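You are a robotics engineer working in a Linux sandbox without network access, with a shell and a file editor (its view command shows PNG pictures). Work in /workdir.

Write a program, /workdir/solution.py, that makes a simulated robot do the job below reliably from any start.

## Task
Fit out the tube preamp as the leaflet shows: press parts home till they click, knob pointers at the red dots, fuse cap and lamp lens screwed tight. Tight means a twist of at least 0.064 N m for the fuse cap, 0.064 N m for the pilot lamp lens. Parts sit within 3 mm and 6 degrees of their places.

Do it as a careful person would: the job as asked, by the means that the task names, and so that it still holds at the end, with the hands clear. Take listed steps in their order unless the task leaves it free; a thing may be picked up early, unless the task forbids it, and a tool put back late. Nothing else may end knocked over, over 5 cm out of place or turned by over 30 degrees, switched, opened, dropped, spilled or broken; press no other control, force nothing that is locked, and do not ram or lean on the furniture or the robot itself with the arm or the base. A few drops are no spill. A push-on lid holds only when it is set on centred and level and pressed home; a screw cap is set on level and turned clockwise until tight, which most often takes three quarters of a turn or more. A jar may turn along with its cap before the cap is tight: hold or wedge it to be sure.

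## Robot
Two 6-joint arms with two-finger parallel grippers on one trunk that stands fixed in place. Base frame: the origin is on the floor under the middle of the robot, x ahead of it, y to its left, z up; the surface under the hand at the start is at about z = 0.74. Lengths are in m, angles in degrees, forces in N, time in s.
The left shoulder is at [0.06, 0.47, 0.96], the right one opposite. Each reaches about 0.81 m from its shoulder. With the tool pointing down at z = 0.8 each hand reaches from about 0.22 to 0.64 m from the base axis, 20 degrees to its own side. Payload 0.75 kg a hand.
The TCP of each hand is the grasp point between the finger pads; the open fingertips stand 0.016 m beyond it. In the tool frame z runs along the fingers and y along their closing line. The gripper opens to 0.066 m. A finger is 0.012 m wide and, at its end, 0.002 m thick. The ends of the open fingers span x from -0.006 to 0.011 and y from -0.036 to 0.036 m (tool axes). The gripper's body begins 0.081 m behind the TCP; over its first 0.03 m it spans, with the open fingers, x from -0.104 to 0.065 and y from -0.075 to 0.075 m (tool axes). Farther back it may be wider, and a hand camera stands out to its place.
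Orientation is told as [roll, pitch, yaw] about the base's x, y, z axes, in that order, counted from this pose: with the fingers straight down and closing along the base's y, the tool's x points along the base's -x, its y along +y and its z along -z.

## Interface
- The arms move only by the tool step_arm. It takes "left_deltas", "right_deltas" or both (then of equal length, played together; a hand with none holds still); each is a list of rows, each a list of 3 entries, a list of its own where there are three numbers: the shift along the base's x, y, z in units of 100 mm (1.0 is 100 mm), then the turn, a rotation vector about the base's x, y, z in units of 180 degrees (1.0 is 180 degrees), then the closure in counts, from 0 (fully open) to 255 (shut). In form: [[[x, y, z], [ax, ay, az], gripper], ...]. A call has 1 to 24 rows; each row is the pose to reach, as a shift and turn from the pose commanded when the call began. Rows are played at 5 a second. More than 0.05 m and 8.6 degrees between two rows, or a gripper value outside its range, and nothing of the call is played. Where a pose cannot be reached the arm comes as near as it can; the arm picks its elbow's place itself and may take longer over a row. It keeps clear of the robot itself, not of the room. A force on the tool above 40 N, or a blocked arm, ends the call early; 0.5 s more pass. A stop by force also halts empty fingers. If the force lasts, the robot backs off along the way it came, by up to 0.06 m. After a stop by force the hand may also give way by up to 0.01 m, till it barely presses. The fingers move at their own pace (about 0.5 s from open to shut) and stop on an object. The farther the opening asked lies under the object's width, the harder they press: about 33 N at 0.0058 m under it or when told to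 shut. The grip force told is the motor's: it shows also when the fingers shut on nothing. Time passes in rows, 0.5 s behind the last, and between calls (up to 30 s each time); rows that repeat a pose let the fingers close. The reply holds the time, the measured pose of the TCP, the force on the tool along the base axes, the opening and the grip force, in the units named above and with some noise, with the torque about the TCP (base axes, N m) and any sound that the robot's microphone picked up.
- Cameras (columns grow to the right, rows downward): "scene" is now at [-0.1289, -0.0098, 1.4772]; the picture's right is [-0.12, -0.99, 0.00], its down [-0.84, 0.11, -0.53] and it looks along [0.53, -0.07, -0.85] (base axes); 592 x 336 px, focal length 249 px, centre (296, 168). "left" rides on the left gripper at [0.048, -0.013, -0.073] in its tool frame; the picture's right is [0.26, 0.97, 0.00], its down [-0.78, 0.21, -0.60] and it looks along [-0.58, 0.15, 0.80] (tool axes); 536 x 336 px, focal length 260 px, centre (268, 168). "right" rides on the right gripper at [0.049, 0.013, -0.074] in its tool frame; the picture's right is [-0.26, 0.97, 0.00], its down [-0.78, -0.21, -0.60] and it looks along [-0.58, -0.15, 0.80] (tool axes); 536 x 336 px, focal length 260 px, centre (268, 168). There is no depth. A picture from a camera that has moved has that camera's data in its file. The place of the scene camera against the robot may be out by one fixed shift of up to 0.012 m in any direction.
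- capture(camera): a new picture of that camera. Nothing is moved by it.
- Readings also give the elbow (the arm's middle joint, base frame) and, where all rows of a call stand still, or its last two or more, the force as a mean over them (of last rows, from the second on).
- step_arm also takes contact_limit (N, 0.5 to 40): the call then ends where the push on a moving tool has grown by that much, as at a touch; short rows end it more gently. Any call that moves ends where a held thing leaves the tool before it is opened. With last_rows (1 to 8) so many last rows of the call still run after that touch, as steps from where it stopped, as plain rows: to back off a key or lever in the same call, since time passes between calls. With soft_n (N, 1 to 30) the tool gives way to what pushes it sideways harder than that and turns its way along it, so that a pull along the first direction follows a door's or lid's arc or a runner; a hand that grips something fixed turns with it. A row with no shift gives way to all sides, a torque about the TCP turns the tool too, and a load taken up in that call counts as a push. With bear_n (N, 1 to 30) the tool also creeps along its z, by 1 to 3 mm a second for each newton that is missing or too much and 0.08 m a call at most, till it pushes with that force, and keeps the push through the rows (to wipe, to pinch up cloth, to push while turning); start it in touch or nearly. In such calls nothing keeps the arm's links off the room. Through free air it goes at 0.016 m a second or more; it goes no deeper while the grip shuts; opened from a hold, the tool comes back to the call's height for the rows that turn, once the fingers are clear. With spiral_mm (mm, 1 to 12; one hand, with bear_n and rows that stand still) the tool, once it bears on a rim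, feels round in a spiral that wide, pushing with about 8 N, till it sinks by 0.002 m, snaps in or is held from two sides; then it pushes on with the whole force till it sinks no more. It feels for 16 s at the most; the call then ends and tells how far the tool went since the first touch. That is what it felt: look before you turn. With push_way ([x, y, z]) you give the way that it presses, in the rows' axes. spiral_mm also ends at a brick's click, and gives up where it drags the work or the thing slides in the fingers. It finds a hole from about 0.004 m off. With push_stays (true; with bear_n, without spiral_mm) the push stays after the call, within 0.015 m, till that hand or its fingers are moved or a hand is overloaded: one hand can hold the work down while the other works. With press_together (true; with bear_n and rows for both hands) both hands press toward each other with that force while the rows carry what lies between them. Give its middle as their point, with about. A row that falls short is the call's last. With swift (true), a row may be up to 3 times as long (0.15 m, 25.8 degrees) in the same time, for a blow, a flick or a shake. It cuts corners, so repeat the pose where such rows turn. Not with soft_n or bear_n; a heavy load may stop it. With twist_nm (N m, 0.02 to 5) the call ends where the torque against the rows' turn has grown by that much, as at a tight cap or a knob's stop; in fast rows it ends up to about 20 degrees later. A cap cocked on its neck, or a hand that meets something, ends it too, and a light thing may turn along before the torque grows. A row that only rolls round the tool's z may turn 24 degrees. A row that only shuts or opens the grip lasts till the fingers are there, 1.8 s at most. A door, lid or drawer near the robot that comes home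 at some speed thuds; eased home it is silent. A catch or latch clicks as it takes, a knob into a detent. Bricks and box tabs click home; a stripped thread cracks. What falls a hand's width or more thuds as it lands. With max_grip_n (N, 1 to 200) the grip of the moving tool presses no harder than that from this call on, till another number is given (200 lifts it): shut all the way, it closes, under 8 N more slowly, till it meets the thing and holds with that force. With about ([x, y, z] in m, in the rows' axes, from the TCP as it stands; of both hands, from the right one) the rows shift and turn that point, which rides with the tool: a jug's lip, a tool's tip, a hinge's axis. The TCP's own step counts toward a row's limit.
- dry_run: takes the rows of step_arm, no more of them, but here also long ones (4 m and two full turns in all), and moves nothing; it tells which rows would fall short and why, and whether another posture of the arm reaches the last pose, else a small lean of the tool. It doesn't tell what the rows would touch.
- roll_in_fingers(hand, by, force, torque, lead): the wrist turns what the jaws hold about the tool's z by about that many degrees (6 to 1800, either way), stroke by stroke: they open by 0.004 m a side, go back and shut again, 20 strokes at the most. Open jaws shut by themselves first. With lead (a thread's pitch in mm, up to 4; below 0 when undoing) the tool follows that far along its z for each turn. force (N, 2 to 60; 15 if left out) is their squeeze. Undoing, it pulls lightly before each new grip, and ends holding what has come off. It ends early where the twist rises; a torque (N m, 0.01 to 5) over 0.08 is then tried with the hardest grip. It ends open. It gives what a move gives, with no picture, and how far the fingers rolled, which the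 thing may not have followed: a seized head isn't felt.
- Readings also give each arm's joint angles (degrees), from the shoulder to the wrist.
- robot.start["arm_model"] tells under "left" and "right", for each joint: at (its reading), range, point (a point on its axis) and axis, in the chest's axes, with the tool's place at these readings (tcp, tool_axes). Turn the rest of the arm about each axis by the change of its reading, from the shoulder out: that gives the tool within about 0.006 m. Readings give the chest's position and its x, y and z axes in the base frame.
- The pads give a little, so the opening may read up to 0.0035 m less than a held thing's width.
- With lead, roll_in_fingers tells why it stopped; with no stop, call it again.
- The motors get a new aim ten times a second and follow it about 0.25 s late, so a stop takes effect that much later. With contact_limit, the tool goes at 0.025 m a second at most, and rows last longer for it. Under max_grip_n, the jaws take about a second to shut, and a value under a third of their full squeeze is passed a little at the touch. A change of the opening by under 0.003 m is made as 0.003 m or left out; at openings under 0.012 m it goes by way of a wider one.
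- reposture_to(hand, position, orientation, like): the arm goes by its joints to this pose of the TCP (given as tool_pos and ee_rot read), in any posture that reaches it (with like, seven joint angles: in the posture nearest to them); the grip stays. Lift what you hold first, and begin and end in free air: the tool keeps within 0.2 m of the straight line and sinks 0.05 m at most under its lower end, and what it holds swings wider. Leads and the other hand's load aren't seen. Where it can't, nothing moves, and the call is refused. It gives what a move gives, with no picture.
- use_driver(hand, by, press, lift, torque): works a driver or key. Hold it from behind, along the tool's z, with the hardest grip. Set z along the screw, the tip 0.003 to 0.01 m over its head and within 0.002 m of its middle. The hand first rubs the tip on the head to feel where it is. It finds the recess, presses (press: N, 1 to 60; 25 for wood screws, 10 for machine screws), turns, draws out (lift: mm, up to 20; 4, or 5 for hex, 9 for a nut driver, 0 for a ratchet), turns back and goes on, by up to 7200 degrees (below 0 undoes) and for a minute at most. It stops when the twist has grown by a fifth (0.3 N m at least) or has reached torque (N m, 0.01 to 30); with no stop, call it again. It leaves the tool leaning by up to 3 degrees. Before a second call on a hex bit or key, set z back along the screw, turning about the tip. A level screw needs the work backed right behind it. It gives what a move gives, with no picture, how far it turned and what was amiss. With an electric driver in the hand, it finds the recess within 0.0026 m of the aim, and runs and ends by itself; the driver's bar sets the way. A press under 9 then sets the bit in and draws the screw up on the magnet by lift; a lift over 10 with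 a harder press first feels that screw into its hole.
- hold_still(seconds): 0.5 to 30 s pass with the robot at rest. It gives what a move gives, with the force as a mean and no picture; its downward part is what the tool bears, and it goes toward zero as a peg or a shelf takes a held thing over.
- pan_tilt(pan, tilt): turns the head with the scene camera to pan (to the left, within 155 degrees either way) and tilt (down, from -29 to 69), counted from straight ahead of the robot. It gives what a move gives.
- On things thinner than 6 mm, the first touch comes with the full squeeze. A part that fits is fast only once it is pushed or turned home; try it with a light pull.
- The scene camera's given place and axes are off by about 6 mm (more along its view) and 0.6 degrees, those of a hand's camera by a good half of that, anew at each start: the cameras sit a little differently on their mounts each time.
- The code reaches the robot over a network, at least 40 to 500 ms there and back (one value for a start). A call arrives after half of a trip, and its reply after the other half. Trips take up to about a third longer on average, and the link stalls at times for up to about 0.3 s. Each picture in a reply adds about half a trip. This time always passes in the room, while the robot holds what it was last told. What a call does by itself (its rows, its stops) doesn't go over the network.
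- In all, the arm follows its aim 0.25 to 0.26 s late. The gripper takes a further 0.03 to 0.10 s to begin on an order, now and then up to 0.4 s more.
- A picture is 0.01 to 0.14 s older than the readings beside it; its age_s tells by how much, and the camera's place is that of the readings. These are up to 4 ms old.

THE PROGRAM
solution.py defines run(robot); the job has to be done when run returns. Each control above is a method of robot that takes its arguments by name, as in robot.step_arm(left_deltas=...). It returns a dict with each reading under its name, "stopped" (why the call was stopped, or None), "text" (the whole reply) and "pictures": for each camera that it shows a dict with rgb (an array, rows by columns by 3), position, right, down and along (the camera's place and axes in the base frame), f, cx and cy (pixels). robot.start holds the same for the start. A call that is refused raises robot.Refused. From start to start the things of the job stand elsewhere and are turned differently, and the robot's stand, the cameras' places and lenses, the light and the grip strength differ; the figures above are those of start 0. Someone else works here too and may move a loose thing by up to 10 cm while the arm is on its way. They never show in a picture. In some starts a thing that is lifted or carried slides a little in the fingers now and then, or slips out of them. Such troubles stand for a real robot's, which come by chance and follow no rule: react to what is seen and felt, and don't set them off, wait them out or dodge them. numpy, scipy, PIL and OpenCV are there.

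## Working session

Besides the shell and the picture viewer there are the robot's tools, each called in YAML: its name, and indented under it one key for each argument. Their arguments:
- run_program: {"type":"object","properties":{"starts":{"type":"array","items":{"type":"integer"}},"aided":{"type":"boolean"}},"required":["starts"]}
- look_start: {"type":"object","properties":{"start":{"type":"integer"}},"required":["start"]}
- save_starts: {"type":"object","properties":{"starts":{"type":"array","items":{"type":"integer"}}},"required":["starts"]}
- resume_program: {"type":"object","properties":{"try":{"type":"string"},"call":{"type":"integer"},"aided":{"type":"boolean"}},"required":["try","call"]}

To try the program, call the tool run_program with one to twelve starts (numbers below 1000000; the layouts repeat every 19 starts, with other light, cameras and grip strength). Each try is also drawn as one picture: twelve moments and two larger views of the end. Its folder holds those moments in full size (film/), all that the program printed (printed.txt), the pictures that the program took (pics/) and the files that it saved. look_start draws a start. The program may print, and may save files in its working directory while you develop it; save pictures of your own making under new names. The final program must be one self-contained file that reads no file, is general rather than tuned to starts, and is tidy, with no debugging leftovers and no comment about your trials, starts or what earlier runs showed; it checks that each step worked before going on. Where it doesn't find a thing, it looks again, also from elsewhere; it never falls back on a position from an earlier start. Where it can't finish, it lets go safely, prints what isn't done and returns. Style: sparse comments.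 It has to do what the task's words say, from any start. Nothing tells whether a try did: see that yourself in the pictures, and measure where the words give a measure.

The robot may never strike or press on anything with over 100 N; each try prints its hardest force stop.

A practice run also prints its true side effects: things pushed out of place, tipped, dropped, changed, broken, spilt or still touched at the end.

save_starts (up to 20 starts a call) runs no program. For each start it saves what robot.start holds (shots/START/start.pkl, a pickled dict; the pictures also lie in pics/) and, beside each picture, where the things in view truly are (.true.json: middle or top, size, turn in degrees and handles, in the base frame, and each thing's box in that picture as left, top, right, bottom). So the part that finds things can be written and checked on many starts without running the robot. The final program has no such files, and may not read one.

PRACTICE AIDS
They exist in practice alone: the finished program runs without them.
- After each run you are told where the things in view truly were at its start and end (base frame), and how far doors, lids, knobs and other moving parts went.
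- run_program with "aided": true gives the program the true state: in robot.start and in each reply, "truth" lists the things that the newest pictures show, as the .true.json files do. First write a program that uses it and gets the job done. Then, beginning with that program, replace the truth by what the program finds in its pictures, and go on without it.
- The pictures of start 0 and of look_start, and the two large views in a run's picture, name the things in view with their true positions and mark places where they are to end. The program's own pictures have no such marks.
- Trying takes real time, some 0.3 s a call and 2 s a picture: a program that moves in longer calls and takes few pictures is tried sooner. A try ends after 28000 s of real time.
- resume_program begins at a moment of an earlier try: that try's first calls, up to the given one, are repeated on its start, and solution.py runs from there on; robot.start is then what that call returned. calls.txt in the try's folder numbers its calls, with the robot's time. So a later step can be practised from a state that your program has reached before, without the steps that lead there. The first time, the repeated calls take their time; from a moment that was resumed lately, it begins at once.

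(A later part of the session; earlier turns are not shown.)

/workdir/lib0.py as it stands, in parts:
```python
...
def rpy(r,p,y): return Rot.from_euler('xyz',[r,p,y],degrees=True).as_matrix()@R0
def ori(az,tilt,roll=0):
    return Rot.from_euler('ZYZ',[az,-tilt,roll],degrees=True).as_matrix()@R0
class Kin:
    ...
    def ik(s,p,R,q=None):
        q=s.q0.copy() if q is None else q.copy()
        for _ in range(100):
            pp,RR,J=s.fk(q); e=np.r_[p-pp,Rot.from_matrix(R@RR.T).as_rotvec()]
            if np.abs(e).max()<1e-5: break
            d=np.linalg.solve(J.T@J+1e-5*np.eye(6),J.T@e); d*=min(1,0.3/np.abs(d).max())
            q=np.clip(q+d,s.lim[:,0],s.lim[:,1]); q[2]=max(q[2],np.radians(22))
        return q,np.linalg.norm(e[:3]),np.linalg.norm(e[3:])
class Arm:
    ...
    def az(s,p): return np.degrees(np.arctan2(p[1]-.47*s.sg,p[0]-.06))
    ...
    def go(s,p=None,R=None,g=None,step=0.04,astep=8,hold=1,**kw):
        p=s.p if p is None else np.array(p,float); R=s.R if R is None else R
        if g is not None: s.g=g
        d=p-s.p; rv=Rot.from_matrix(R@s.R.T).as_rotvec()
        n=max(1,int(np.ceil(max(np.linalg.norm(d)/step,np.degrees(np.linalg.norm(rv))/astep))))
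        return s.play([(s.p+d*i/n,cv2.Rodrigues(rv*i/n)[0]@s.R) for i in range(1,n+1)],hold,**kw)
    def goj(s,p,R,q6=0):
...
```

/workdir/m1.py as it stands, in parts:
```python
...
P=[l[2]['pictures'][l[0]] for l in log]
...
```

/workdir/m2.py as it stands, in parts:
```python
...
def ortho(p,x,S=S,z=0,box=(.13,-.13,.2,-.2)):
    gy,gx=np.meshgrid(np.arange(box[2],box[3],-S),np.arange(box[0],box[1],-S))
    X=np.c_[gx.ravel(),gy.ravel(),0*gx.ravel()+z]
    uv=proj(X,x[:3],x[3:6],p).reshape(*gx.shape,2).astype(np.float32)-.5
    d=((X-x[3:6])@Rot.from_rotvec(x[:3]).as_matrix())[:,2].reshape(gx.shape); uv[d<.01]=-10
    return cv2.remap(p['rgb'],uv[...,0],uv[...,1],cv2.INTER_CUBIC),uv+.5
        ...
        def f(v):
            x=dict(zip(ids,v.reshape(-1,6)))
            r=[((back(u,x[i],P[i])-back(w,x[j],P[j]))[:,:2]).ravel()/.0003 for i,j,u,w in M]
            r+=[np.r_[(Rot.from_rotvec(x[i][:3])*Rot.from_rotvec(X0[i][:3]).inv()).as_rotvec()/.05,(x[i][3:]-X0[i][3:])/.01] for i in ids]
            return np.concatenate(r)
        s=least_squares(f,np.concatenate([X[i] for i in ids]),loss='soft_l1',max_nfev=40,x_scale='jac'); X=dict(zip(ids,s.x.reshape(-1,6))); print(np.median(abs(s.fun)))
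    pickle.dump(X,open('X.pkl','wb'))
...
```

View /workdir/v/a.png

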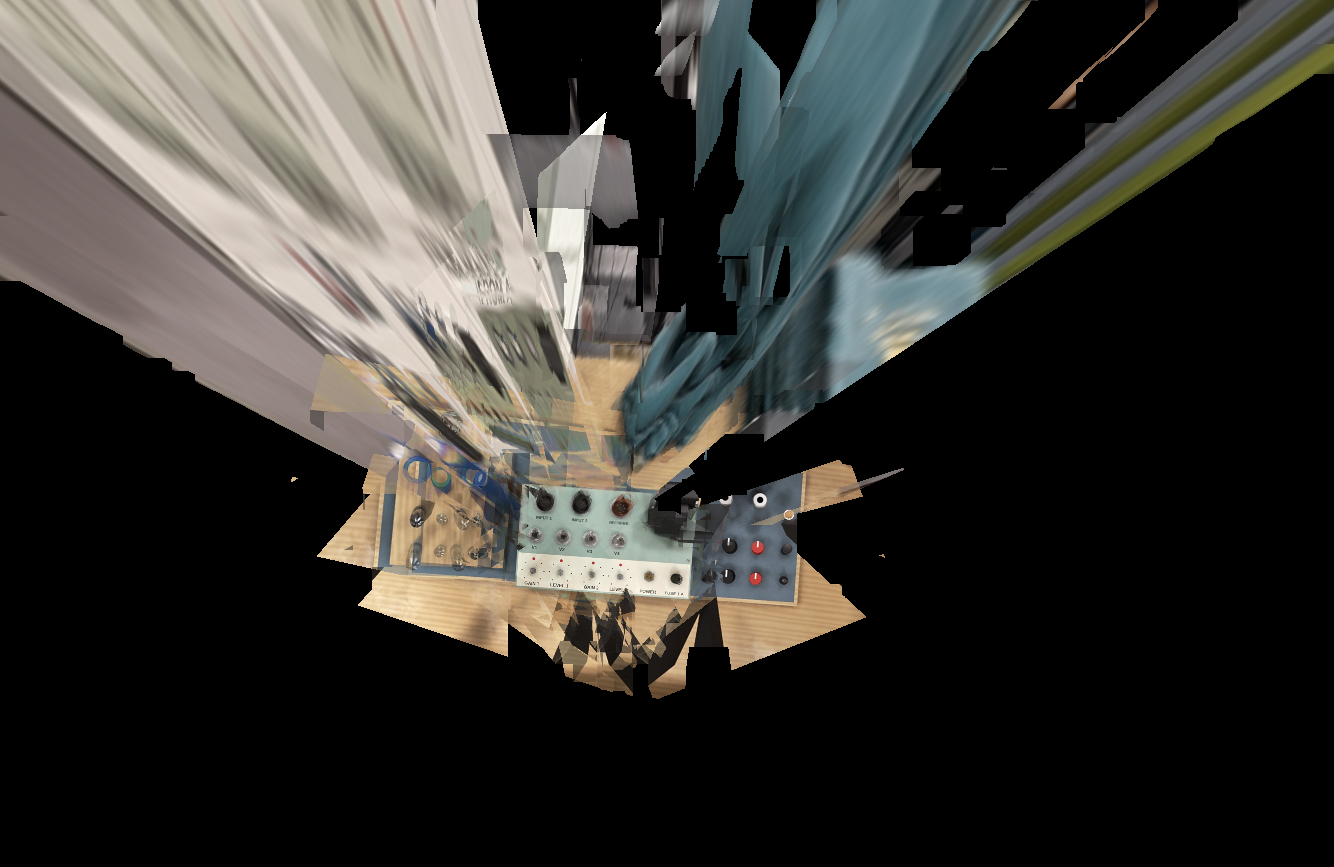

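```bash
cd /workdir; sed -i 's|r=\[((back(u,x\[i\],P\[i\])-back(w,x\[j\],P\[j\]))\[:,:2\]).ravel()/.0003 for i,j,u,w in M\]|r=[np.r_[proj(back(u,x[i],P[i]),x[j][:3],x[j][3:],P[j])-w,proj(back(w,x[j],P[j]),x[i][:3],x[i][3:],P[i])-u].ravel() for i,j,u,w in M]|; s|        print(\[(m\[0\].*||; s|max_nfev=40|max_nfev=25|' m2.py; python3 m2.py 2>&1 | grep -v -i Warn
```

```text
  cv2.imwrite('v/a.png',np.nan_to_num(np.nanmedian(O,0))[...,::-1])
0.4623985081865243
0.11175213286362862
0.11217017843473798
```

View /workdir/v/a.png

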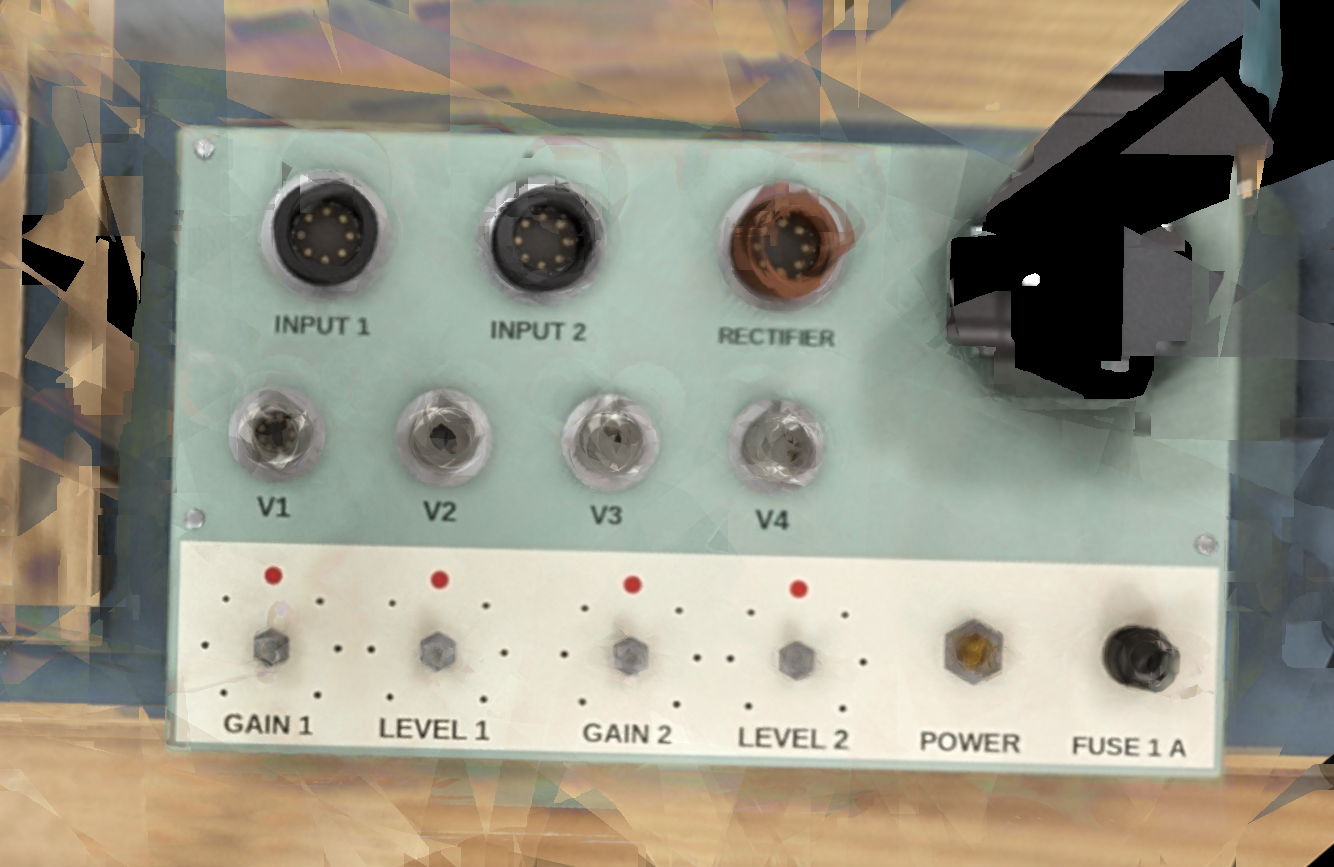

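```bash
cd /workdir; cat > m3.py <<'E'
from m2 import *
X=pickle.load(open('X.pkl','rb'))
px=lambda u,v: np.array([.13-v*.0003,.2-u*.0003])
a,b=px(271,647),px(796,660); d=a-b; ang=np.arctan2(d[0],d[1]); s=.158/np.linalg.norm(d)
R=Rot.from_euler('z',ang).as_matrix()
print(R@np.r_[d,0],s)
T=lambda p: s*R@(np.r_[p[:2]-a,p[2] if len(p)>2 else 0])+[-.065,.128,0]
for n,u,v in (('in1',326,234),('in2',542,240),('rect',783,246),('v1',277,434),('v2',444,438),('v3',610,442),('v4',777,446),('k2',437,651),('k3',630,656),('pow',974,651),('fuse',1134,656),('c1',178,126),('c2',166,748),('c3',1221,777),('p1',181,541),('p2',1218,569),('p3',176,741),('sc',204,148),('sc',194,519),('sc',1206,544)):
    print(n,T(px(u,v))[:2]*1000)
X2={i:np.r_[(Rot.from_matrix(R)*Rot.from_rotvec(x[:3])).as_rotvec(),T(x[3:])] for i,x in X.items()}
pickle.dump(X2,open('X2.pkl','wb'))
def mosaic(X,S=.0002):
    O=np.array([ortho(P[i],X[i],S,box=(.11,-.11,.17,-.17))[0][...,1] for i in X]).astype(np.float32)
    for o in O: o[cv2.dilate((cv2.morphologyEx(o,cv2.MORPH_CLOSE,np.ones((31,31),np.uint8))<70).astype(np.uint8),np.ones((9,9),np.uint8))>0]=np.nan
    return np.nan_to_num(np.nanmedian(O,0))
g=mosaic(X2)
bg=cv2.morphologyEx(g,cv2.MORPH_CLOSE,np.ones((35,35),np.uint8)); d=1-g/np.maximum(bg,1)
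m=cv2.morphologyEx(((d>.3)&(bg>120)).astype(np.uint8),cv2.MORPH_CLOSE,np.ones((5,19),np.uint8))
n,lab,st,c=cv2.connectedComponentsWithStats(m)
for x,y,w,h,ar in st[1:]:
    if h<32 and ar>20: print('%.1f %.1f  %.1f %.1f'%(110-(y+h/2-.5)*.2,170-(x+w/2-.5)*.2,h*.1,w*.1),end=' | ')
E
python3 m3.py 2>&1 | grep -v -i Warn
```

```text
  return np.nan_to_num(np.nanmedian(O,0))
[-0.      0.1575  0.    ] 1.0028671953124282
in1 [ 59.6268 114.5336]
in2 [59.4309 49.523 ]
rect [ 59.4211 -23.0067]
v1 [ -0.8917 127.7817]
v2 [-0.8511 77.5237]
v3 [-0.8178 27.5664]
v4 [ -0.7772 -22.6916]
k2 [-64.9668  78.0427]
k3 [-65.0332  19.9573]
pow [-60.9674 -83.4697]
fuse [ -61.2796 -131.6298]
c1 [ 91.0075 159.8516]
c2 [-96.1596 158.8284]
c3 [ -97.0246 -158.6978]
p1 [-33.7889 155.8586]
p2 [ -34.4872 -156.2464]
p3 [-93.9797 155.8729]
sc [ 84.5842 151.8678]
sc [-27.0752 152.1124]
sc [ -27.0574 -152.4509]
109.3 -33.8  0.8 0.5 | 93.9 -6.8  2.4 14.9 | 93.9 -70.6  2.6 6.3 | 93.7 -40.2  2.2 6.9 | 93.7 69.1  2.0 9.8 | 94.8 23.7  0.5 0.8 | 92.2 131.3  0.7 5.2 | 85.4 -160.7  2.7 2.4 | 81.9 152.0  0.4 0.7 | 78.2 126.3  1.5 0.6 | 75.4 56.7  2.3 2.0 | 75.6 -19.3  2.1 5.0 | 74.5 -161.6  2.8 0.3 | 75.9 46.8  0.2 1.5 | 70.4 38.4  1.9 1.7 | 70.3 103.8  1.2 1.1 | 69.3 60.7  1.8 1.8 | 68.0 -141.5  1.5 2.0 | 65.2 -77.8  1.7 2.5 | 64.9 63.2  0.8 0.5 | 53.2 -154.6  2.7 0.9 | 50.3 63.5  2.8 1.6 | 49.5 36.2  2.0 2.9 | 48.9 104.0  1.2 1.1 | 46.6 -73.2  1.3 0.5 | 32.2 115.2  2.7 13.9 | 32.2 50.1  2.7 14.0 | 32.1 -21.6  2.4 17.1 | 10.0 78.2  1.7 1.7 | 5.6 81.1  1.3 3.0 | 5.3 -27.0  1.2 3.7 | 2.2 87.2  1.1 0.5 | 0.5 23.4  1.4 1.5 | -0.7 -12.8  1.6 0.5 | -3.1 34.7  2.4 1.8 | -5.7 -14.4  0.6 0.9 | -8.2 78.3  0.7 5.2 | -8.6 -27.1  0.5 3.0 | -8.9 23.2  0.4 1.3 | -12.2 -26.7  0.9 2.8 | -22.7 128.4  3.0 4.9 | -22.8 78.5  2.9 4.8 |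 -22.8 28.3  2.7 4.6 | -22.9 -21.7  2.8 4.8 | -26.3 149.4  1.0 0.3 | -43.3 128.0  2.8 2.7 | -43.4 77.9  2.7 2.8 | -43.4 19.9  2.7 2.8 | -43.5 -30.2  2.6 2.7 | -50.7 142.1  1.0 1.0 | -50.7 113.8  1.0 1.1 | -50.8 91.9  0.9 1.0 | -50.8 63.8  0.9 1.1 | -50.9 34.0  1.0 1.1 | -50.8 5.7  0.9 1.0 | -51.0 -16.0  0.9 1.1 | -51.0 -44.3  0.9 1.0 | -52.2 -83.1  0.9 2.2 | -56.9 -84.8  1.6 0.9 | -60.3 20.3  1.0 2.0 | -60.0 -29.9  0.7 1.8 | -60.7 79.3  1.2 2.0 | -64.8 148.0  1.1 1.1 | -64.8 107.9  1.1 1.2 | -64.8 98.0  1.1 1.1 | -64.9 58.0  1.0 1.1 | -64.9 39.9  1.0 1.2 | -65.0 -0.1  1.1 1.2 | -65.0 -10.1  1.1 1.2 | -65.0 -50.1  1.1 1.2 | -66.3 19.6  0.4 0.9 | -69.8 20.7  0.7 1.6 | -70.1 -29.9  0.6 1.2 | -70.3 -83.3  0.4 1.0 | -79.0 142.1  1.1 1.0 | -79.0 113.8  1.1 1.1 | -79.0 92.0  1.1 1.1 | -79.0 63.8  1.1 1.1 | -79.1 34.0  1.0 1.1 | -79.1 5.7  1.0 1.0 | -79.1 -16.0  1.0 1.1 | -79.1 -44.3  1.0 1.0 | -88.2 128.5  2.9 13.2 | -88.3 78.3  3.0 16.4 | -86.4 162.1  0.7 2.6 | -88.3 20.4  2.8 13.1 | -88.4 -29.6  2.9 16.3 | -88.3 -82.8  2.8 14.7 | -88.5 -130.8  2.6 16.9 | -109.0 38.1  0.9 1.8 | 
```

```bash
cd /workdir; cat lib0.py > solution.py; cat >> solution.py <<'E'
def run(robot):
    L=Arm(robot,'left'); R=Arm(robot,'right')
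    log=[]; fr=[]; fing=[]
    rng=np.random.default_rng(int(robot.start['left_tool_pos'][0]*1e4))
    def rd(A): return {k:v for k,v in A.last.items() if k.startswith(A.side) or k=='time_s'}
    def cap(A,to=log):
        r=robot.capture(camera=A.side); to.append((A.side,rd(A),r,A.p,A.R))
    R.goj([0.35,-0.4,1.0],ori(0,0))
    for A in (L,R):
        sg=A.sg
        A.goj([.36,.25*sg,.9],ori(0,0))
        for g in (0,128,255):
            A.go(g=g,hold=4); cap(A,fing)
        A.go(g=0)
        n=0
        while n<12:
            p=rng.uniform([.42,.0,.87],[.55,.2,.94]) if sg>0 else rng.uniform([.40,-.1,.87],[.5,.08,.94])
            t=rng.uniform(0,35); Rr=ori(A.az(p)+rng.uniform(-25,25),t)
            if A.K.ik(p,Rr,np.radians([-sg*A.az(p),20,80,0,60,0]))[1]>1e-4: continue
            A.goj(p,Rr); cap(A); n+=1
        p=np.array([.53,.08,.88]) if sg>0 else np.array([.465,.02,.87]); Rr=ori(A.az(p),28)
        A.goj(p+[0,0,.04],Rr); A.go(p)
        for ax in (2,0,1):
            for k,d in enumerate([2,4,6,8,10,12,14,16,14,12,10,8,6,4,2,0,-2,-4,-2,0]):
                A.go(p+np.eye(3)[ax]*d/1000,hold=0); fr.append((A.side,A.p,A.R,rd(A)))
                if k in (7,17): cap(A)
        A.last=robot.hold_still(seconds=3); fr.append((A.side,A.p,A.R,rd(A)))
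        A.goj([.35,.4*sg,1.0],ori(0,0,0))
    pickle.dump((log,fr,fing),open('log.pkl','wb'))
E
```

```text
(no output)
```

run_program:
  starts: [2,5,6]

```text
start 2: the program ran to its end; ended at 178 s after 205 calls; force stops 0; side effects: none; picture: runs/005_start2/film.png
truly, at the start (base frame, m): preamp chassis middle [0.529, 0.05, 0.808], turned -90.0 degrees; small vacuum tube middle [0.489, 0.35, 0.788], turned -90.0 degrees; tube shield middle [0.679, -0.165, 0.783], turned -90.0 degrees; small vacuum tube middle [0.489, 0.285, 0.788], turned -90.0 degrees; tube shield middle [0.679, -0.225, 0.783], turned -90.0 degrees; small vacuum tube middle [0.549, 0.35, 0.788], turned -90.0 degrees; tube shield middle [0.617, -0.165, 0.783], turned -90.0 degrees; small vacuum tube middle [0.549, 0.285, 0.788], turned -90.0 degrees; tube shield middle [0.617, -0.225, 0.783], turned -90.0 degrees; input transformer middle [0.619, 0.355, 0.788], turned -90.0 degrees; input transformer middle [0.619, 0.28, 0.788], turned -90.0 degrees; large rectifier tube middle [0.682, 0.318, 0.8], turned -90.0 degrees; gain knob middle [0.544, -0.165, 0.761], turned -90.0 degrees; level knob middle [0.544, -0.225, 0.761], turned -90.0 degrees; gain knob middle [0.479, -0.165, 0.761], turned -90.0 degrees; level knob middle [0.479, -0.225, 0.761], turned -90.0 degrees
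truly, at the end (base frame, m): preamp chassis middle [0.529, 0.05, 0.808], turned -90.0 degrees; small vacuum tube middle [0.489, 0.35, 0.788], turned -90.0 degrees; tube shield middle [0.679, -0.165, 0.783], turned -90.0 degrees; small vacuum tube middle [0.489, 0.285, 0.788], turned -90.0 degrees; tube shield middle [0.679, -0.225, 0.783], turned -90.0 degrees; small vacuum tube middle [0.549, 0.35, 0.788], turned -90.0 degrees; tube shield middle [0.617, -0.165, 0.783], turned -90.0 degrees; small vacuum tube middle [0.549, 0.285, 0.788], turned -90.0 degrees; tube shield middle [0.617, -0.225, 0.783], turned -90.0 degrees; input transformer middle [0.619, 0.355, 0.788], turned -90.0 degrees; input transformer middle [0.619, 0.28, 0.788], turned -90.0 degrees; large rectifier tube middle [0.682, 0.318, 0.8], turned -90.0 degrees; gain knob middle [0.544, -0.165, 0.761], turned -90.0 degrees; level knob middle [0.544, -0.225, 0.761], turned -90.0 degrees; gain knob middle [0.479, -0.165, 0.761], turned -90.0 degrees; level knob middle [0.479, -0.225, 0.761], turned -90.0 degrees

start 5: the program ran to its end; ended at 201 s after 205 calls; force stops 0; side effects: none; picture: runs/005_start5/film.png
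truly, at the start (base frame, m): preamp chassis middle [0.529, 0.05, 0.808], turned -90.0 degrees; small vacuum tube middle [0.489, 0.35, 0.788], turned -90.0 degrees; tube shield middle [0.679, -0.165, 0.783], turned -90.0 degrees; small vacuum tube middle [0.489, 0.285, 0.788], turned -90.0 degrees; tube shield middle [0.679, -0.225, 0.783], turned -90.0 degrees; small vacuum tube middle [0.549, 0.35, 0.788], turned -90.0 degrees; tube shield middle [0.617, -0.165, 0.783], turned -90.0 degrees; small vacuum tube middle [0.549, 0.285, 0.788], turned -90.0 degrees; tube shield middle [0.617, -0.225, 0.783], turned -90.0 degrees; input transformer middle [0.619, 0.355, 0.788], turned -90.0 degrees; input transformer middle [0.619, 0.28, 0.788], turned -90.0 degrees; large rectifier tube middle [0.682, 0.318, 0.8], turned -90.0 degrees; gain knob middle [0.544, -0.165, 0.761], turned -90.0 degrees; level knob middle [0.544, -0.225, 0.761], turned -90.0 degrees; gain knob middle [0.479, -0.165, 0.761], turned -90.0 degrees; level knob middle [0.479, -0.225, 0.761], turned -90.0 degrees
truly, at the end (base frame, m): preamp chassis middle [0.529, 0.05, 0.808], turned -90.0 degrees; small vacuum tube middle [0.489, 0.35, 0.788], turned -90.0 degrees; tube shield middle [0.679, -0.165, 0.783], turned -90.0 degrees; small vacuum tube middle [0.489, 0.285, 0.788], turned -90.0 degrees; tube shield middle [0.679, -0.225, 0.783], turned -90.0 degrees; small vacuum tube middle [0.549, 0.35, 0.788], turned -90.0 degrees; tube shield middle [0.617, -0.165, 0.783], turned -90.0 degrees; small vacuum tube middle [0.549, 0.285, 0.788], turned -90.0 degrees; tube shield middle [0.617, -0.225, 0.783], turned -90.0 degrees; input transformer middle [0.619, 0.355, 0.788], turned -90.0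 degrees; input transformer middle [0.619, 0.28, 0.788], turned -90.0 degrees; large rectifier tube middle [0.682, 0.318, 0.8], turned -90.0 degrees; gain knob middle [0.544, -0.165, 0.761], turned -90.0 degrees; level knob middle [0.544, -0.225, 0.761], turned -90.0 degrees; gain knob middle [0.479, -0.165, 0.761], turned -90.0 degrees; level knob middle [0.479, -0.225, 0.761], turned -90.0 degrees

start 6: the program ran to its end; ended at 229 s after 205 calls; force stops 0; side effects: none; picture: runs/005_start6/film.png
truly, at the start (base frame, m): preamp chassis middle [0.529, 0.05, 0.808], turned -90.0 degrees; small vacuum tube middle [0.489, 0.35, 0.788], turned -90.0 degrees; tube shield middle [0.679, -0.165, 0.783], turned -90.0 degrees; small vacuum tube middle [0.489, 0.285, 0.788], turned -90.0 degrees; tube shield middle [0.679, -0.225, 0.783], turned -90.0 degrees; small vacuum tube middle [0.549, 0.35, 0.788], turned -90.0 degrees; tube shield middle [0.617, -0.165, 0.783], turned -90.0 degrees; small vacuum tube middle [0.549, 0.285, 0.788], turned -90.0 degrees; tube shield middle [0.617, -0.225, 0.783], turned -90.0 degrees; input transformer middle [0.619, 0.355, 0.788], turned -90.0 degrees; input transformer middle [0.619, 0.28, 0.788], turned -90.0 degrees; large rectifier tube middle [0.682, 0.318, 0.8], turned -90.0 degrees; gain knob middle [0.544, -0.165, 0.761], turned -90.0 degrees; level knob middle [0.544, -0.225, 0.761], turned -90.0 degrees; gain knob middle [0.479, -0.165, 0.761], turned -90.0 degrees; level knob middle [0.479, -0.225, 0.761], turned -90.0 degrees
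truly, at the end (base frame, m): preamp chassis middle [0.529, 0.05, 0.808], turned -90.0 degrees; small vacuum tube middle [0.489, 0.35, 0.788], turned -90.0 degrees; tube shield middle [0.679, -0.165, 0.783], turned -90.0 degrees; small vacuum tube middle [0.489, 0.285, 0.788], turned -90.0 degrees; tube shield middle [0.679, -0.225, 0.783], turned -90.0 degrees; small vacuum tube middle [0.549, 0.35, 0.788], turned -90.0 degrees; tube shield middle [0.617, -0.165, 0.783], turned -90.0 degrees; small vacuum tube middle [0.549, 0.285, 0.788], turned -90.0 degrees; tube shield middle [0.617, -0.225, 0.783], turned -90.0 degrees; input transformer middle [0.619, 0.355, 0.788], turned -90.0 degrees; input transformer middle [0.619, 0.28, 0.788], turned -90.0 degrees; large rectifier tube middle [0.682, 0.318, 0.8], turned -90.0 degrees; gain knob middle [0.544, -0.165, 0.761], turned -90.0 degrees; level knob middle [0.544, -0.225, 0.761], turned -90.0 degrees; gain knob middle [0.479, -0.165, 0.761], turned -90.0 degrees; level knob middle [0.479, -0.225, 0.761], turned -90.0 degrees
```

```bash
ls -l --time-style=full-iso /workdir/runs/*/log.pkl
```

```text
-rw-r--r-- 1 agent agent  4344185 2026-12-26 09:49:31.711169019 +0000 /workdir/runs/003_start2/log.pkl
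-rw-r--r-- 1 agent agent 12587201 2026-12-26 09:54:10.039179191 +0000 /workdir/runs/004_start2/log.pkl
-rw-r--r-- 1 agent agent 22807602 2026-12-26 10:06:57.335207235 +0000 /workdir/runs/005_start2/log.pkl
-rw-r--r-- 1 agent agent 22807602 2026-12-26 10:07:20.631208087 +0000 /workdir/runs/005_start5/log.pkl
-rw-r--r-- 1 agent agent 22807602 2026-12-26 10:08:12.047209966 +0000 /workdir/runs/005_start6/log.pkl
```

```bash
cd /workdir; cat > f1.py <<'E'
from lib0 import *
import sys
np.set_printoptions(precision=2,suppress=True,linewidth=200,formatter={'float':lambda x:'%6.2f'%x})
st=sys.argv[1]
log,fr,fing=pickle.load(open(f'runs/005_start{st}/log.pkl','rb'))
s0=pickle.load(open(f'shots/{st}/start.pkl','rb'))
for side in sys.argv[2:]:
    K=Kin(s0,side); F=[f for f in fr if f[0]==side]; p0=F[19][1]; q00=None
    for _,p,R,r in F[:41]:
        q=np.radians(r[side+'_joint angles'])[[0,1,3,4,5,6]]
        qc=K.ik(p,R,q)[0]; qr=K.ik(np.array(r[side+'_tool_pos']),rpy(*r[side+'_ee_rot']),q)[0]
        if q00 is None: q00=qc; print(np.degrees(qc),np.degrees(qr-q))
        print((p-p0)*1000,(r[side+'_tool_pos']-p0)*1000,'qc',np.degrees(qc-q00)[[0,1,2,4]],'q',np.degrees(qr-q00),r[side+'_contact_force'])
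E
python3 f1.py 2 left
```

```text
[ 39.70  38.60  70.62  -0.01  42.82  -0.03] [  0.03  -0.03  -0.02  -0.10   0.09   0.02]
[  0.00   0.00   2.00] [ -0.20   1.80   2.10] qc [  0.00   0.00   0.00   0.00] q [ -0.17  -0.43   0.86   0.21  -0.73  -0.05] [-1.7, 0.8, 1.3]
[  0.00   0.00   4.00] [ -0.80   2.30   1.40] qc [  0.00  -0.14  -0.14   0.29] q [ -0.20  -0.43   0.95   0.39  -0.61  -0.22] [-1.3, 2.1, 0.8]
[  0.00   0.00   6.00] [ -1.40   2.50   0.90] qc [  0.00  -0.28  -0.29   0.58] q [ -0.14  -0.42   0.95   0.20  -0.43  -0.02] [-2.8, 1.8, -0.8]
[  0.00   0.00   8.00] [ -2.20   3.10   0.50] qc [  0.00  -0.42  -0.44   0.86] q [ -0.14  -0.44   0.97   0.19  -0.13  -0.01] [-2.1, 1.7, -2.1]
[  0.00   0.00  10.00] [ -2.60   3.50   0.30] qc [ -0.00  -0.56  -0.60   1.16] q [ -0.18  -0.43   0.94   0.37   0.09  -0.18] [-2.8, 1.8, -1.8]
[  0.00   0.00  12.00] [ -2.40   3.40   1.40] qc [ -0.00  -0.69  -0.75   1.45] q [ -0.19  -0.42   0.65   0.37   0.46  -0.18] [-5.9, 5.2, -3.3]
[  0.00   0.00  14.00] [ -2.70   3.40   2.40] qc [ -0.00  -0.83  -0.91   1.74] q [ -0.17  -0.43   0.42   0.36   0.92  -0.15] [-4.5, 3.6, -3.8]
[  0.00   0.00  16.00] [ -3.00   3.70   2.50] qc [ -0.00  -0.96  -1.08   2.04] q [ -0.17  -0.47   0.44   0.36   1.04  -0.15] [-1.8, 1.5, -3.6]
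[  0.00   0.00  14.00] [ -3.00   3.70   2.70] qc [ -0.00  -0.83  -0.91   1.74] q [ -0.17  -0.49   0.42   0.36   1.07  -0.15] [1.0, -0.5, -1.6]
[  0.00   0.00  12.00] [ -2.30   3.10   3.30] qc [ -0.00  -0.69  -0.75   1.45] q [ -0.17  -0.45   0.29   0.36   0.96  -0.15] [2.4, -2.2, -1.0]
[  0.00   0.00  10.00] [ -1.90   2.60   3.80] qc [ -0.00  -0.56  -0.60   1.16] q [ -0.15  -0.51   0.40   0.35   0.61  -0.13] [3.3, -2.4, 1.6]
[  0.00   0.00   8.00] [ -1.40   2.20   3.50] qc [ -0.00  -0.42  -0.44   0.86] q [ -0.15  -0.46   0.44   0.35   0.32  -0.14] [5.5, -4.8, 2.6]
[  0.00   0.00   6.00] [ -1.50   2.30   2.50] qc [ -0.00  -0.28  -0.29   0.58] q [ -0.16  -0.47   0.69   0.35  -0.02  -0.14] [5.6, -4.3, 1.3]
[  0.00   0.00   4.00] [ -1.50   2.50   1.80] qc [ -0.00  -0.14  -0.14   0.29] q [ -0.17  -0.50   0.91   0.37  -0.32  -0.17] [4.3, -4.5, 3.6]
[  0.00   0.00   2.00] [ -1.30   2.30   1.10] qc [ -0.00  -0.00   0.00  -0.00] q [ -0.17  -0.49   1.11   0.37  -0.72  -0.17] [3.1, -2.9, 2.9]
[  0.00   0.00   0.00] [ -0.90   2.10   1.00] qc [ -0.00   0.14   0.14  -0.29] q [ -0.18  -0.44   1.08   0.37  -0.84  -0.19] [1.5, -1.8, 4.3]
[  0.00   0.00  -2.00] [ -0.30   1.70   0.40] qc [ -0.00   0.29   0.28  -0.57] q [ -0.19  -0.31   0.98   0.38  -0.98  -0.20] [-0.2, -0.4, 4.2]
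[  0.00   0.00  -4.00] [ -0.60   1.70  -1.50] qc [ -0.00   0.44   0.42  -0.85] q [ -0.17  -0.26   1.32   0.37  -1.46  -0.17] [0.5, -0.7, 3.9]
[  0.00   0.00  -2.00] [ -0.70   1.70  -1.80] qc [  0.00   0.29   0.28  -0.57] q [ -0.16  -0.25   1.37   0.36  -1.52  -0.16] [-1.0, 0.3, 2.5]
[  0.00   0.00   0.00] [ -0.70   1.90  -1.90] qc [  0.00   0.14   0.14  -0.29] q [ -0.18  -0.22   1.30   0.38  -1.38  -0.19] [-1.1, 0.3, 1.0]
[  2.00   0.00   0.00] [ -1.50   2.50  -2.50] qc [ -0.14   0.46  -0.44  -0.02] q [ -0.15  -0.23   1.33   0.28  -1.10  -0.18] [-11.9, 8.6, 0.4]
[  4.00   0.00   0.00] [  0.20   2.30  -1.50] qc [ -0.28   0.78  -1.02   0.24] q [ -0.29  -0.01   0.73   0.52  -0.72  -0.48] [-12.4, 9.2, 0.5]
[  6.00   0.00   0.00] [  2.30   2.10  -2.40] qc [ -0.42   1.10  -1.62   0.51] q [ -0.42   0.41   0.14   0.61  -0.55  -0.66] [-12.3, 9.2, 1.2]
[  8.00   0.00   0.00] [  4.20   2.10  -2.40] qc [ -0.56   1.43  -2.22   0.79] q [ -0.56   0.76  -0.54   0.70  -0.12  -0.84] [-13.1, 8.9, 0.4]
[ 10.00   0.00   0.00] [  6.70   2.00  -2.30] qc [ -0.70   1.76  -2.82   1.07] q [ -0.72   1.12  -1.18   0.81   0.07  -1.07] [-13.0, 9.2, -1.0]
[ 12.00   0.00   0.00] [  8.40   2.20  -2.20] qc [ -0.83   2.09  -3.44   1.35] q [ -0.86   1.36  -1.65   0.90   0.29  -1.25] [-13.3, 9.6, -0.3]
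[ 14.00   0.00   0.00] [ 10.10   2.20  -1.80] qc [ -0.97   2.43  -4.06   1.63] q [ -0.97   1.61  -2.19   0.97   0.59  -1.40] [-12.4, 8.8, 0.9]
[ 16.00   0.00   0.00] [ 12.40   1.90  -1.60] qc [ -1.11   2.77  -4.69   1.92] q [ -1.10   2.02  -2.98   1.06   0.97  -1.57] [-12.1, 8.8, 0.1]
[ 14.00   0.00   0.00] [ 12.60   1.80  -1.80] qc [ -0.97   2.43  -4.06   1.63] q [ -1.11   2.08  -3.05   1.06   0.98  -1.58] [-3.5, 2.3, 2.5]
[ 12.00   0.00   0.00] [ 11.50   2.80  -4.80] qc [ -0.83   2.09  -3.44   1.35] q [ -1.12   2.09  -2.52   1.07   0.65  -1.60] [5.7, -4.3, 1.9]
[ 10.00   0.00   0.00] [  9.50   3.10  -7.50] qc [ -0.70   1.76  -2.82   1.07] q [ -0.99   2.07  -2.05   0.91   0.49  -1.29] [8.5, -6.3, 1.0]
[  8.00   0.00   0.00] [  7.00   3.40 -10.90] qc [ -0.56   1.43  -2.22   0.79] q [ -0.88   2.04  -1.40   0.98   0.17  -1.25] [11.7, -8.2, -0.7]
[  6.00   0.00   0.00] [  4.40   3.50 -14.50] qc [ -0.42   1.10  -1.62   0.51] q [ -0.71   2.09  -0.89   0.87   0.00  -1.01] [12.9, -9.8, -2.9]
[  4.00   0.00   0.00] [  2.40   4.10 -17.50] qc [ -0.28   0.78  -1.02   0.24] q [ -0.62   2.08  -0.35   0.81  -0.22  -0.90] [15.0, -10.8, -4.4]
[  2.00   0.00   0.00] [  0.10   3.80 -18.00] qc [ -0.14   0.46  -0.44  -0.02] q [ -0.43   1.80   0.28   0.69  -0.57  -0.65] [15.7, -12.4, -4.2]
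[  0.00   0.00   0.00] [ -1.30   4.30 -17.40] qc [ -0.00   0.14   0.14  -0.29] q [ -0.34   1.47   0.77   0.48  -0.73  -0.41] [15.3, -12.2, -3.2]
[ -2.00   0.00   0.00] [ -3.80   3.80 -17.30] qc [  0.14  -0.17   0.71  -0.55] q [ -0.14   1.14   1.36   0.42  -0.99  -0.27] [15.6, -12.6, -4.0]
[ -4.00   0.00   0.00] [ -6.20   4.20 -17.20] qc [  0.28  -0.48   1.28  -0.80] q [ -0.00   0.66   2.25   0.33  -1.51  -0.09] [15.7, -11.5, -4.0]
[ -2.00   0.00   0.00] [ -6.20   4.20 -17.00] qc [  0.14  -0.17   0.71  -0.55] q [ -0.00   0.65   2.24   0.33  -1.48  -0.09] [1.1, -0.2, -5.5]
[  0.00   0.00   0.00] [ -5.30   3.30 -14.80] qc [  0.00   0.14   0.14  -0.29] q [  0.01   0.62   1.89   0.32  -1.31  -0.07] [-3.1, 1.9, -4.2]
[  0.00   2.00   0.00] [ -4.60   3.70 -14.30] qc [ -0.17  -0.12   0.62  -0.50] q [ -0.09   0.59   1.88   0.46  -1.37  -0.35] [3.8, -3.7, -2.9]
```

```bash
cd /workdir; cat > vis0.py <<'E'
from lib0 import *
from scipy.optimize import least_squares
def hom(R,p):
    T=np.eye(4); T[:3,:3]=R; T[:3,3]=p; return T
def inv(T): return hom(T[:3,:3].T,-T[:3,:3].T@T[:3,3])
def rod(v): return cv2.Rodrigues(np.asarray(v,float))[0]
def rvec(R): return Rot.from_matrix(R).as_rotvec()
def tw(v): return hom(rod(v[3:6]),v[:3])
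def app(T,X): return X@T[:3,:3].T+T[:3,3]
class Shot:
    def __init__(s,p):
        s.rgb=np.asarray(p['rgb'],np.float32); s.f=p['f']; s.c=np.array([p['cx'],p['cy']])-.5
        s.T=hom(Rot.from_matrix(np.c_[p['right'],p['down'],p['along']]).as_matrix(),p['position'])
        s.size=np.array(s.rgb.shape[1::-1])
    def proj(s,T,X):
        Y=(X-T[:3,3])@T[:3,:3]
        return Y[...,:2]/np.maximum(Y[...,2:],1e-3)*s.f+s.c
    def get(s,uv,img=None):
        uv=uv.astype(np.float32)
        return cv2.remap(s.rgb if img is None else img,uv[...,0],uv[...,1],cv2.INTER_CUBIC,borderMode=cv2.BORDER_CONSTANT,borderValue=0)
    def inside(s,uv,m=1): return ((uv>m)&(uv<s.size-1-m)).all(-1)
KY=(128,78,20,-30)
MARKS=[(-40.5,y,2.8,2.8) for y in KY]+[(-62+20*np.cos(a),y+20*np.sin(a),1.1,1.1) for y in KY for a in np.radians([45,90,135,-45,-90,-135])]
MARKS+=[(35.2,115.2,2.7,14),(35.2,50.1,2.7,14),(35.1,-21.6,2.5,17.1)]+[(-19.8,y,2.9,4.9) for y in (128.4,78.4,28.4,-21.7)]+[(-85.3,y,2.9,w) for y,w in ((128.5,13.2),(78.3,16.4),(20.4,13.1),(-29.6,16.4),(-82.8,14.7),(-130.8,16.9))]
MARKS=np.array(MARKS)/1000
def mark(sh,T,m,pad=.0022):
    c=np.r_[m[:2],0]; dist=np.linalg.norm(c-T[:3,3]); px=dist/sh.f
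    pad=max(pad,2.5*px); st=min(px*.6,.0004)
    gx,gy=np.meshgrid(*[np.linspace(-h-pad,h+pad,int(2*(h+pad)/st)+1) for h in m[2:4]],indexing='ij')
    X=np.stack([gx,gy,0*gx],-1)+c; uv=sh.proj(T,X)
    if not sh.inside(uv).all(): return None
    g=sh.get(uv)[...,1]
    b=np.ones(g.shape,bool); b[1:-1,1:-1]=False
    A=np.stack([gx*0+1,gx,gy],-1); co=np.linalg.lstsq(A[b],g[b],rcond=None)[0]; bg=A@co
    if bg.min()<50: return None
    d=1-g/bg
    if d.max()<.15 or np.abs(d[b]).max()>.3*d.max()+.02: return None
    w=np.maximum(d-.15*d.max(),0)
    x=(X*w[...,None]).sum((0,1))/w.sum()
    return sh.proj(T,x)
def ring(c,r,n=48):
    a=np.arange(n)*2*np.pi/n; e=np.c_[np.cos(a),np.sin(a),0*a]
    return np.asarray(c)+r*e,e
E
cat > m4.py <<'E'
from vis0 import *
log=pickle.load(open('runs/004_start2/log.pkl','rb'))
X=pickle.load(open('X2.pkl','rb')); ids=[i for i in X if i!=1]
SH={i:Shot(log[i][2]['pictures'][log[i][0]]) for i in ids}
T={i:hom(rod(X[i][:3]),X[i][3:]+[.003,0,0]) for i in ids}
M=MARKS.copy()
for it in range(3):
    O=[(i,k,mark(SH[i],T[i],m)) for i in ids for k,m in enumerate(M)]; O=[o for o in O if o[2] is not None]
    n=len(ids)
    def unpack(v):
        P=np.c_[M[:,:2],np.zeros(len(M))]; P[28:,:2]+=v[6*n:-3].reshape(-1,2); P[:4,0]+=v[-3]
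        return {i:T[i]@tw(v[6*j:6*j+6]) for j,i in enumerate(ids)},P
    def f(v):
        TT,P=unpack(v); r=[]
        for i in ids:
            o=[x for x in O if x[0]==i]; u=SH[i].proj(TT[i],P[[x[1] for x in o]])-SH[i].c
            u=u*(1+v[-2]+v[-1]*(u**2).sum(1)[:,None]/260**2)+SH[i].c
            r.append(u-np.array([x[2] for x in o]))
        return np.r_[np.concatenate(r).ravel(),v[-2:]*(1e5 if it<2 else 0)]
    s=least_squares(f,np.zeros(6*n+2*(len(M)-28)+3),loss='soft_l1',f_scale=.2,x_scale='jac')
    print(len(O),np.median(abs(s.fun)),np.percentile(abs(s.fun),95),s.x[-3:])
    if it<2: T,P=unpack(s.x); M[:,:2]=P[:,:2]
print(np.round(M[[0]+list(range(28,len(M)))]*1000,2).tolist())
pickle.dump((T,M),open('T.pkl','wb'))
for i in ids:
    D=SH[i].T@inv(T[i]); print(i,sum(o[0]==i for o in O),np.degrees(rvec(D[:3,:3])),SH[i].T[:3,3]-T[i][:3,3])
E
python3 m4.py
```

```text
291 0.06076098999168522 0.22423837850006997 [ 0.  0. -0.]
293 0.059839093647170216 0.23371709820149245 [ 0.  0. -0.]
291 0.06067129677110472 0.2442633240212523 [ 0.      0.0042 -0.001 ]
[[-40.48, 128.0, 2.8, 2.8], [35.29, 116.87, 2.7, 14.0], [35.29, 51.98, 2.7, 14.0], [35.35, -21.41, 2.5, 17.1], [-19.86, 128.59, 2.9, 4.9], [-19.84, 78.42, 2.9, 4.9], [-19.67, 28.13, 2.9, 4.9], [-19.82, -21.88, 2.9, 4.9], [-85.42, 129.05, 2.9, 13.2], [-85.62, 79.77, 2.9, 16.4], [-85.35, 20.88, 2.9, 13.1], [-85.6, -28.8, 2.9, 16.4], [-85.09, -83.21, 2.9, 14.7], [-85.52, -129.98, 2.9, 16.9]]
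0 22 [ 4.9816 -3.1159 -6.2539] [0.5239 0.035  0.8061]
2 35 [ 3.7553 -4.6196 -6.3561] [0.5189 0.0353 0.8061]
3 24 [ 4.1094 -4.2622 -6.2663] [0.5195 0.0344 0.8061]
4 30 [ 3.4695 -4.2986 -7.0206] [0.5187 0.0342 0.806 ]
5 22 [ 3.4598 -5.3161 -5.7136] [0.5173 0.0363 0.8067]
6 26 [ 3.1551 -4.8156 -6.705 ] [0.5173 0.0348 0.8055]
9 20 [ 2.9974 -3.5299 -7.2089] [0.5268 0.0485 0.8017]
10 17 [ 3.1298 -3.8203 -6.6541] [0.5264 0.0479 0.8011]
11 8 [-1.7315  2.3064  0.2528] [0.5348 0.0478 0.7974]
15 20 [-2.31    1.4544  0.0754] [0.534  0.0467 0.7972]
16 37 [-2.3318  1.5183  0.2232] [0.5341 0.0471 0.7975]
21 9 [-1.3053  1.8636  0.6677] [0.535  0.0408 0.803 ]
22 21 [-1.4913  1.5554  0.8087] [0.535  0.0414 0.8016]
```

```bash
cd /workdir; cat >> vis0.py <<'E'
MARKS[28:,:2]=np.array([[35.29,116.87],[35.29,51.98],[35.35,-21.41],[-19.86,128.59],[-19.84,78.42],[-19.67,28.13],[-19.82,-21.88],[-85.42,129.05],[-85.62,79.77],[-85.35,20.88],[-85.6,-28.8],[-85.09,-83.21],[-85.52,-129.98]])/1000
MXYZ=np.c_[MARKS[:,:2],np.zeros(len(MARKS))]
def blobs(sh):
    g=sh.rgb[...,1]
    bg=cv2.morphologyEx(g,cv2.MORPH_CLOSE,np.ones((21,21),np.uint8))
    d=1-g/np.maximum(bg,1)
    n,lab,st,c=cv2.connectedComponentsWithStats(((d>.22)&(bg>110)).astype(np.uint8))
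    col=np.stack([np.bincount(lab.ravel(),sh.rgb[...,k].ravel(),n) for k in range(3)],1)
    ok=(st[:,2:4].max(1)<22); ok[0]=False
    red=(col[:,0]>1.5*col[:,1])&(col[:,0]>1.5*col[:,2])&(st[:,4]>4)
    return c[ok],red[ok]
def ground(sh,T,uv,z=0):
    d=np.c_[(uv-sh.c)/sh.f,np.ones(len(uv))]@T[:3,:3].T
    return T[:3,3]+d*(z-T[2,3])/np.minimum(d[:,2:],-1e-3)
def pnp(sh,T0,X,uv,sp=.02,sr=.15,scale=.3,T=None):
    v=np.zeros(6) if T is None else np.r_[(inv(T0)@T)[:3,3],rvec((inv(T0)@T)[:3,:3])]
    f=lambda v: np.r_[(sh.proj(T0@tw(v),X)-uv).ravel()/scale,v[:3]/sp,v[3:]/sr]
    s=least_squares(f,v,loss='soft_l1',x_scale=[.001]*3+[.01]*3,max_nfev=30)
    return T0@tw(s.x)
def search(sh,T0):
    uv,red=blobs(sh); G=ground(sh,T0,uv); G=G[:,0]+1j*G[:,1]; M=MARKS[:28,0]+1j*MARKS[:28,1]
    R=np.nonzero(red&(abs(G)<.35))[0]; C=[]
    for i in R:
        for j in R:
            for a in range(4):
                for b in range(a+1,4):
                    k=(G[i]-G[j])/(M[a]-M[b])
                    if not .7<abs(k)<1.4 or abs(np.angle(k))>.4: continue
                    D=abs((G[i]+k*(M-M[a]))[:,None]-G[None])+1.*((np.arange(28)<4)[:,None]!=red[None])
                    C.append((np.maximum(0,1-(D.min(1)/.007)**2).sum(),D.argmin(1),D.min(1)<.006))
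    best=(0,None)
    for _,idx,ok in sorted(C,key=lambda c:-c[0])[:4]:
        if ok.sum()<5: continue
        T=None
        for tol in (5,3,1.5):
            T=pnp(sh,T0,MXYZ[:28][ok],uv[idx[ok]],T=T)
            D=np.linalg.norm(sh.proj(T,MXYZ[:28])[:,None]-uv[None],axis=2)+99*((np.arange(28)<4)[:,None]!=red[None])
            idx,ok=D.argmin(1),D.min(1)<tol
        T,n,e=refine(sh,T0,T)
        if n>best[0]: best=(n,T)
    return best
def refine(sh,T0,T):
    for it in range(2):
        O=[(k,mark(sh,T,m)) for k,m in enumerate(MARKS)]; O=[o for o in O if o[1] is not None]
        if len(O)<4: return T,0,9
        X,uv=MXYZ[[o[0] for o in O]],np.array([o[1] for o in O])
        T=pnp(sh,T0,X,uv,T=T); e=np.linalg.norm(sh.proj(T,X)-uv,axis=1)
    return T,(e<.7).sum(),np.median(e)
E
cat > c1.py <<'E'
from vis0 import *
out={}
for st in (2,5,6):
    log,fr,fing=pickle.load(open(f'runs/005_start{st}/log.pkl','rb'))
    W=hom(np.eye(3),[.526,.05,.8]); out[st]=[]
    for side,r,c,p,R in log:
        sh=Shot(c['pictures'][side]); n,T=search(sh,inv(W)@sh.T)
        if n>=8: out[st].append((side,r,sh.T,T,n,p,R))
        print(n,end=' ')
    print()
pickle.dump(out,open('cal.pkl','wb'))
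E
time python3 c1.py
```

```text
0 25 17 0 0 23 28 0 37 21 0 15 0 0 0 0 0 0 0 36 0 24 36 27 0 26 0 0 0 22 22 23 21 20 23 21 
20 0 23 0 14 24 37 20 0 16 0 14 0 0 0 0 7 0 19 30 27 0 0 30 23 0 29 27 32 0 20 19 16 20 22 18 
33 0 0 0 27 20 15 0 17 22 18 20 0 0 0 0 0 0 0 19 0 25 12 34 29 28 0 33 15 16 19 17 16 16 20 16 
real	0m9.510s
user	0m9.422s
sys	0m0.229s
```

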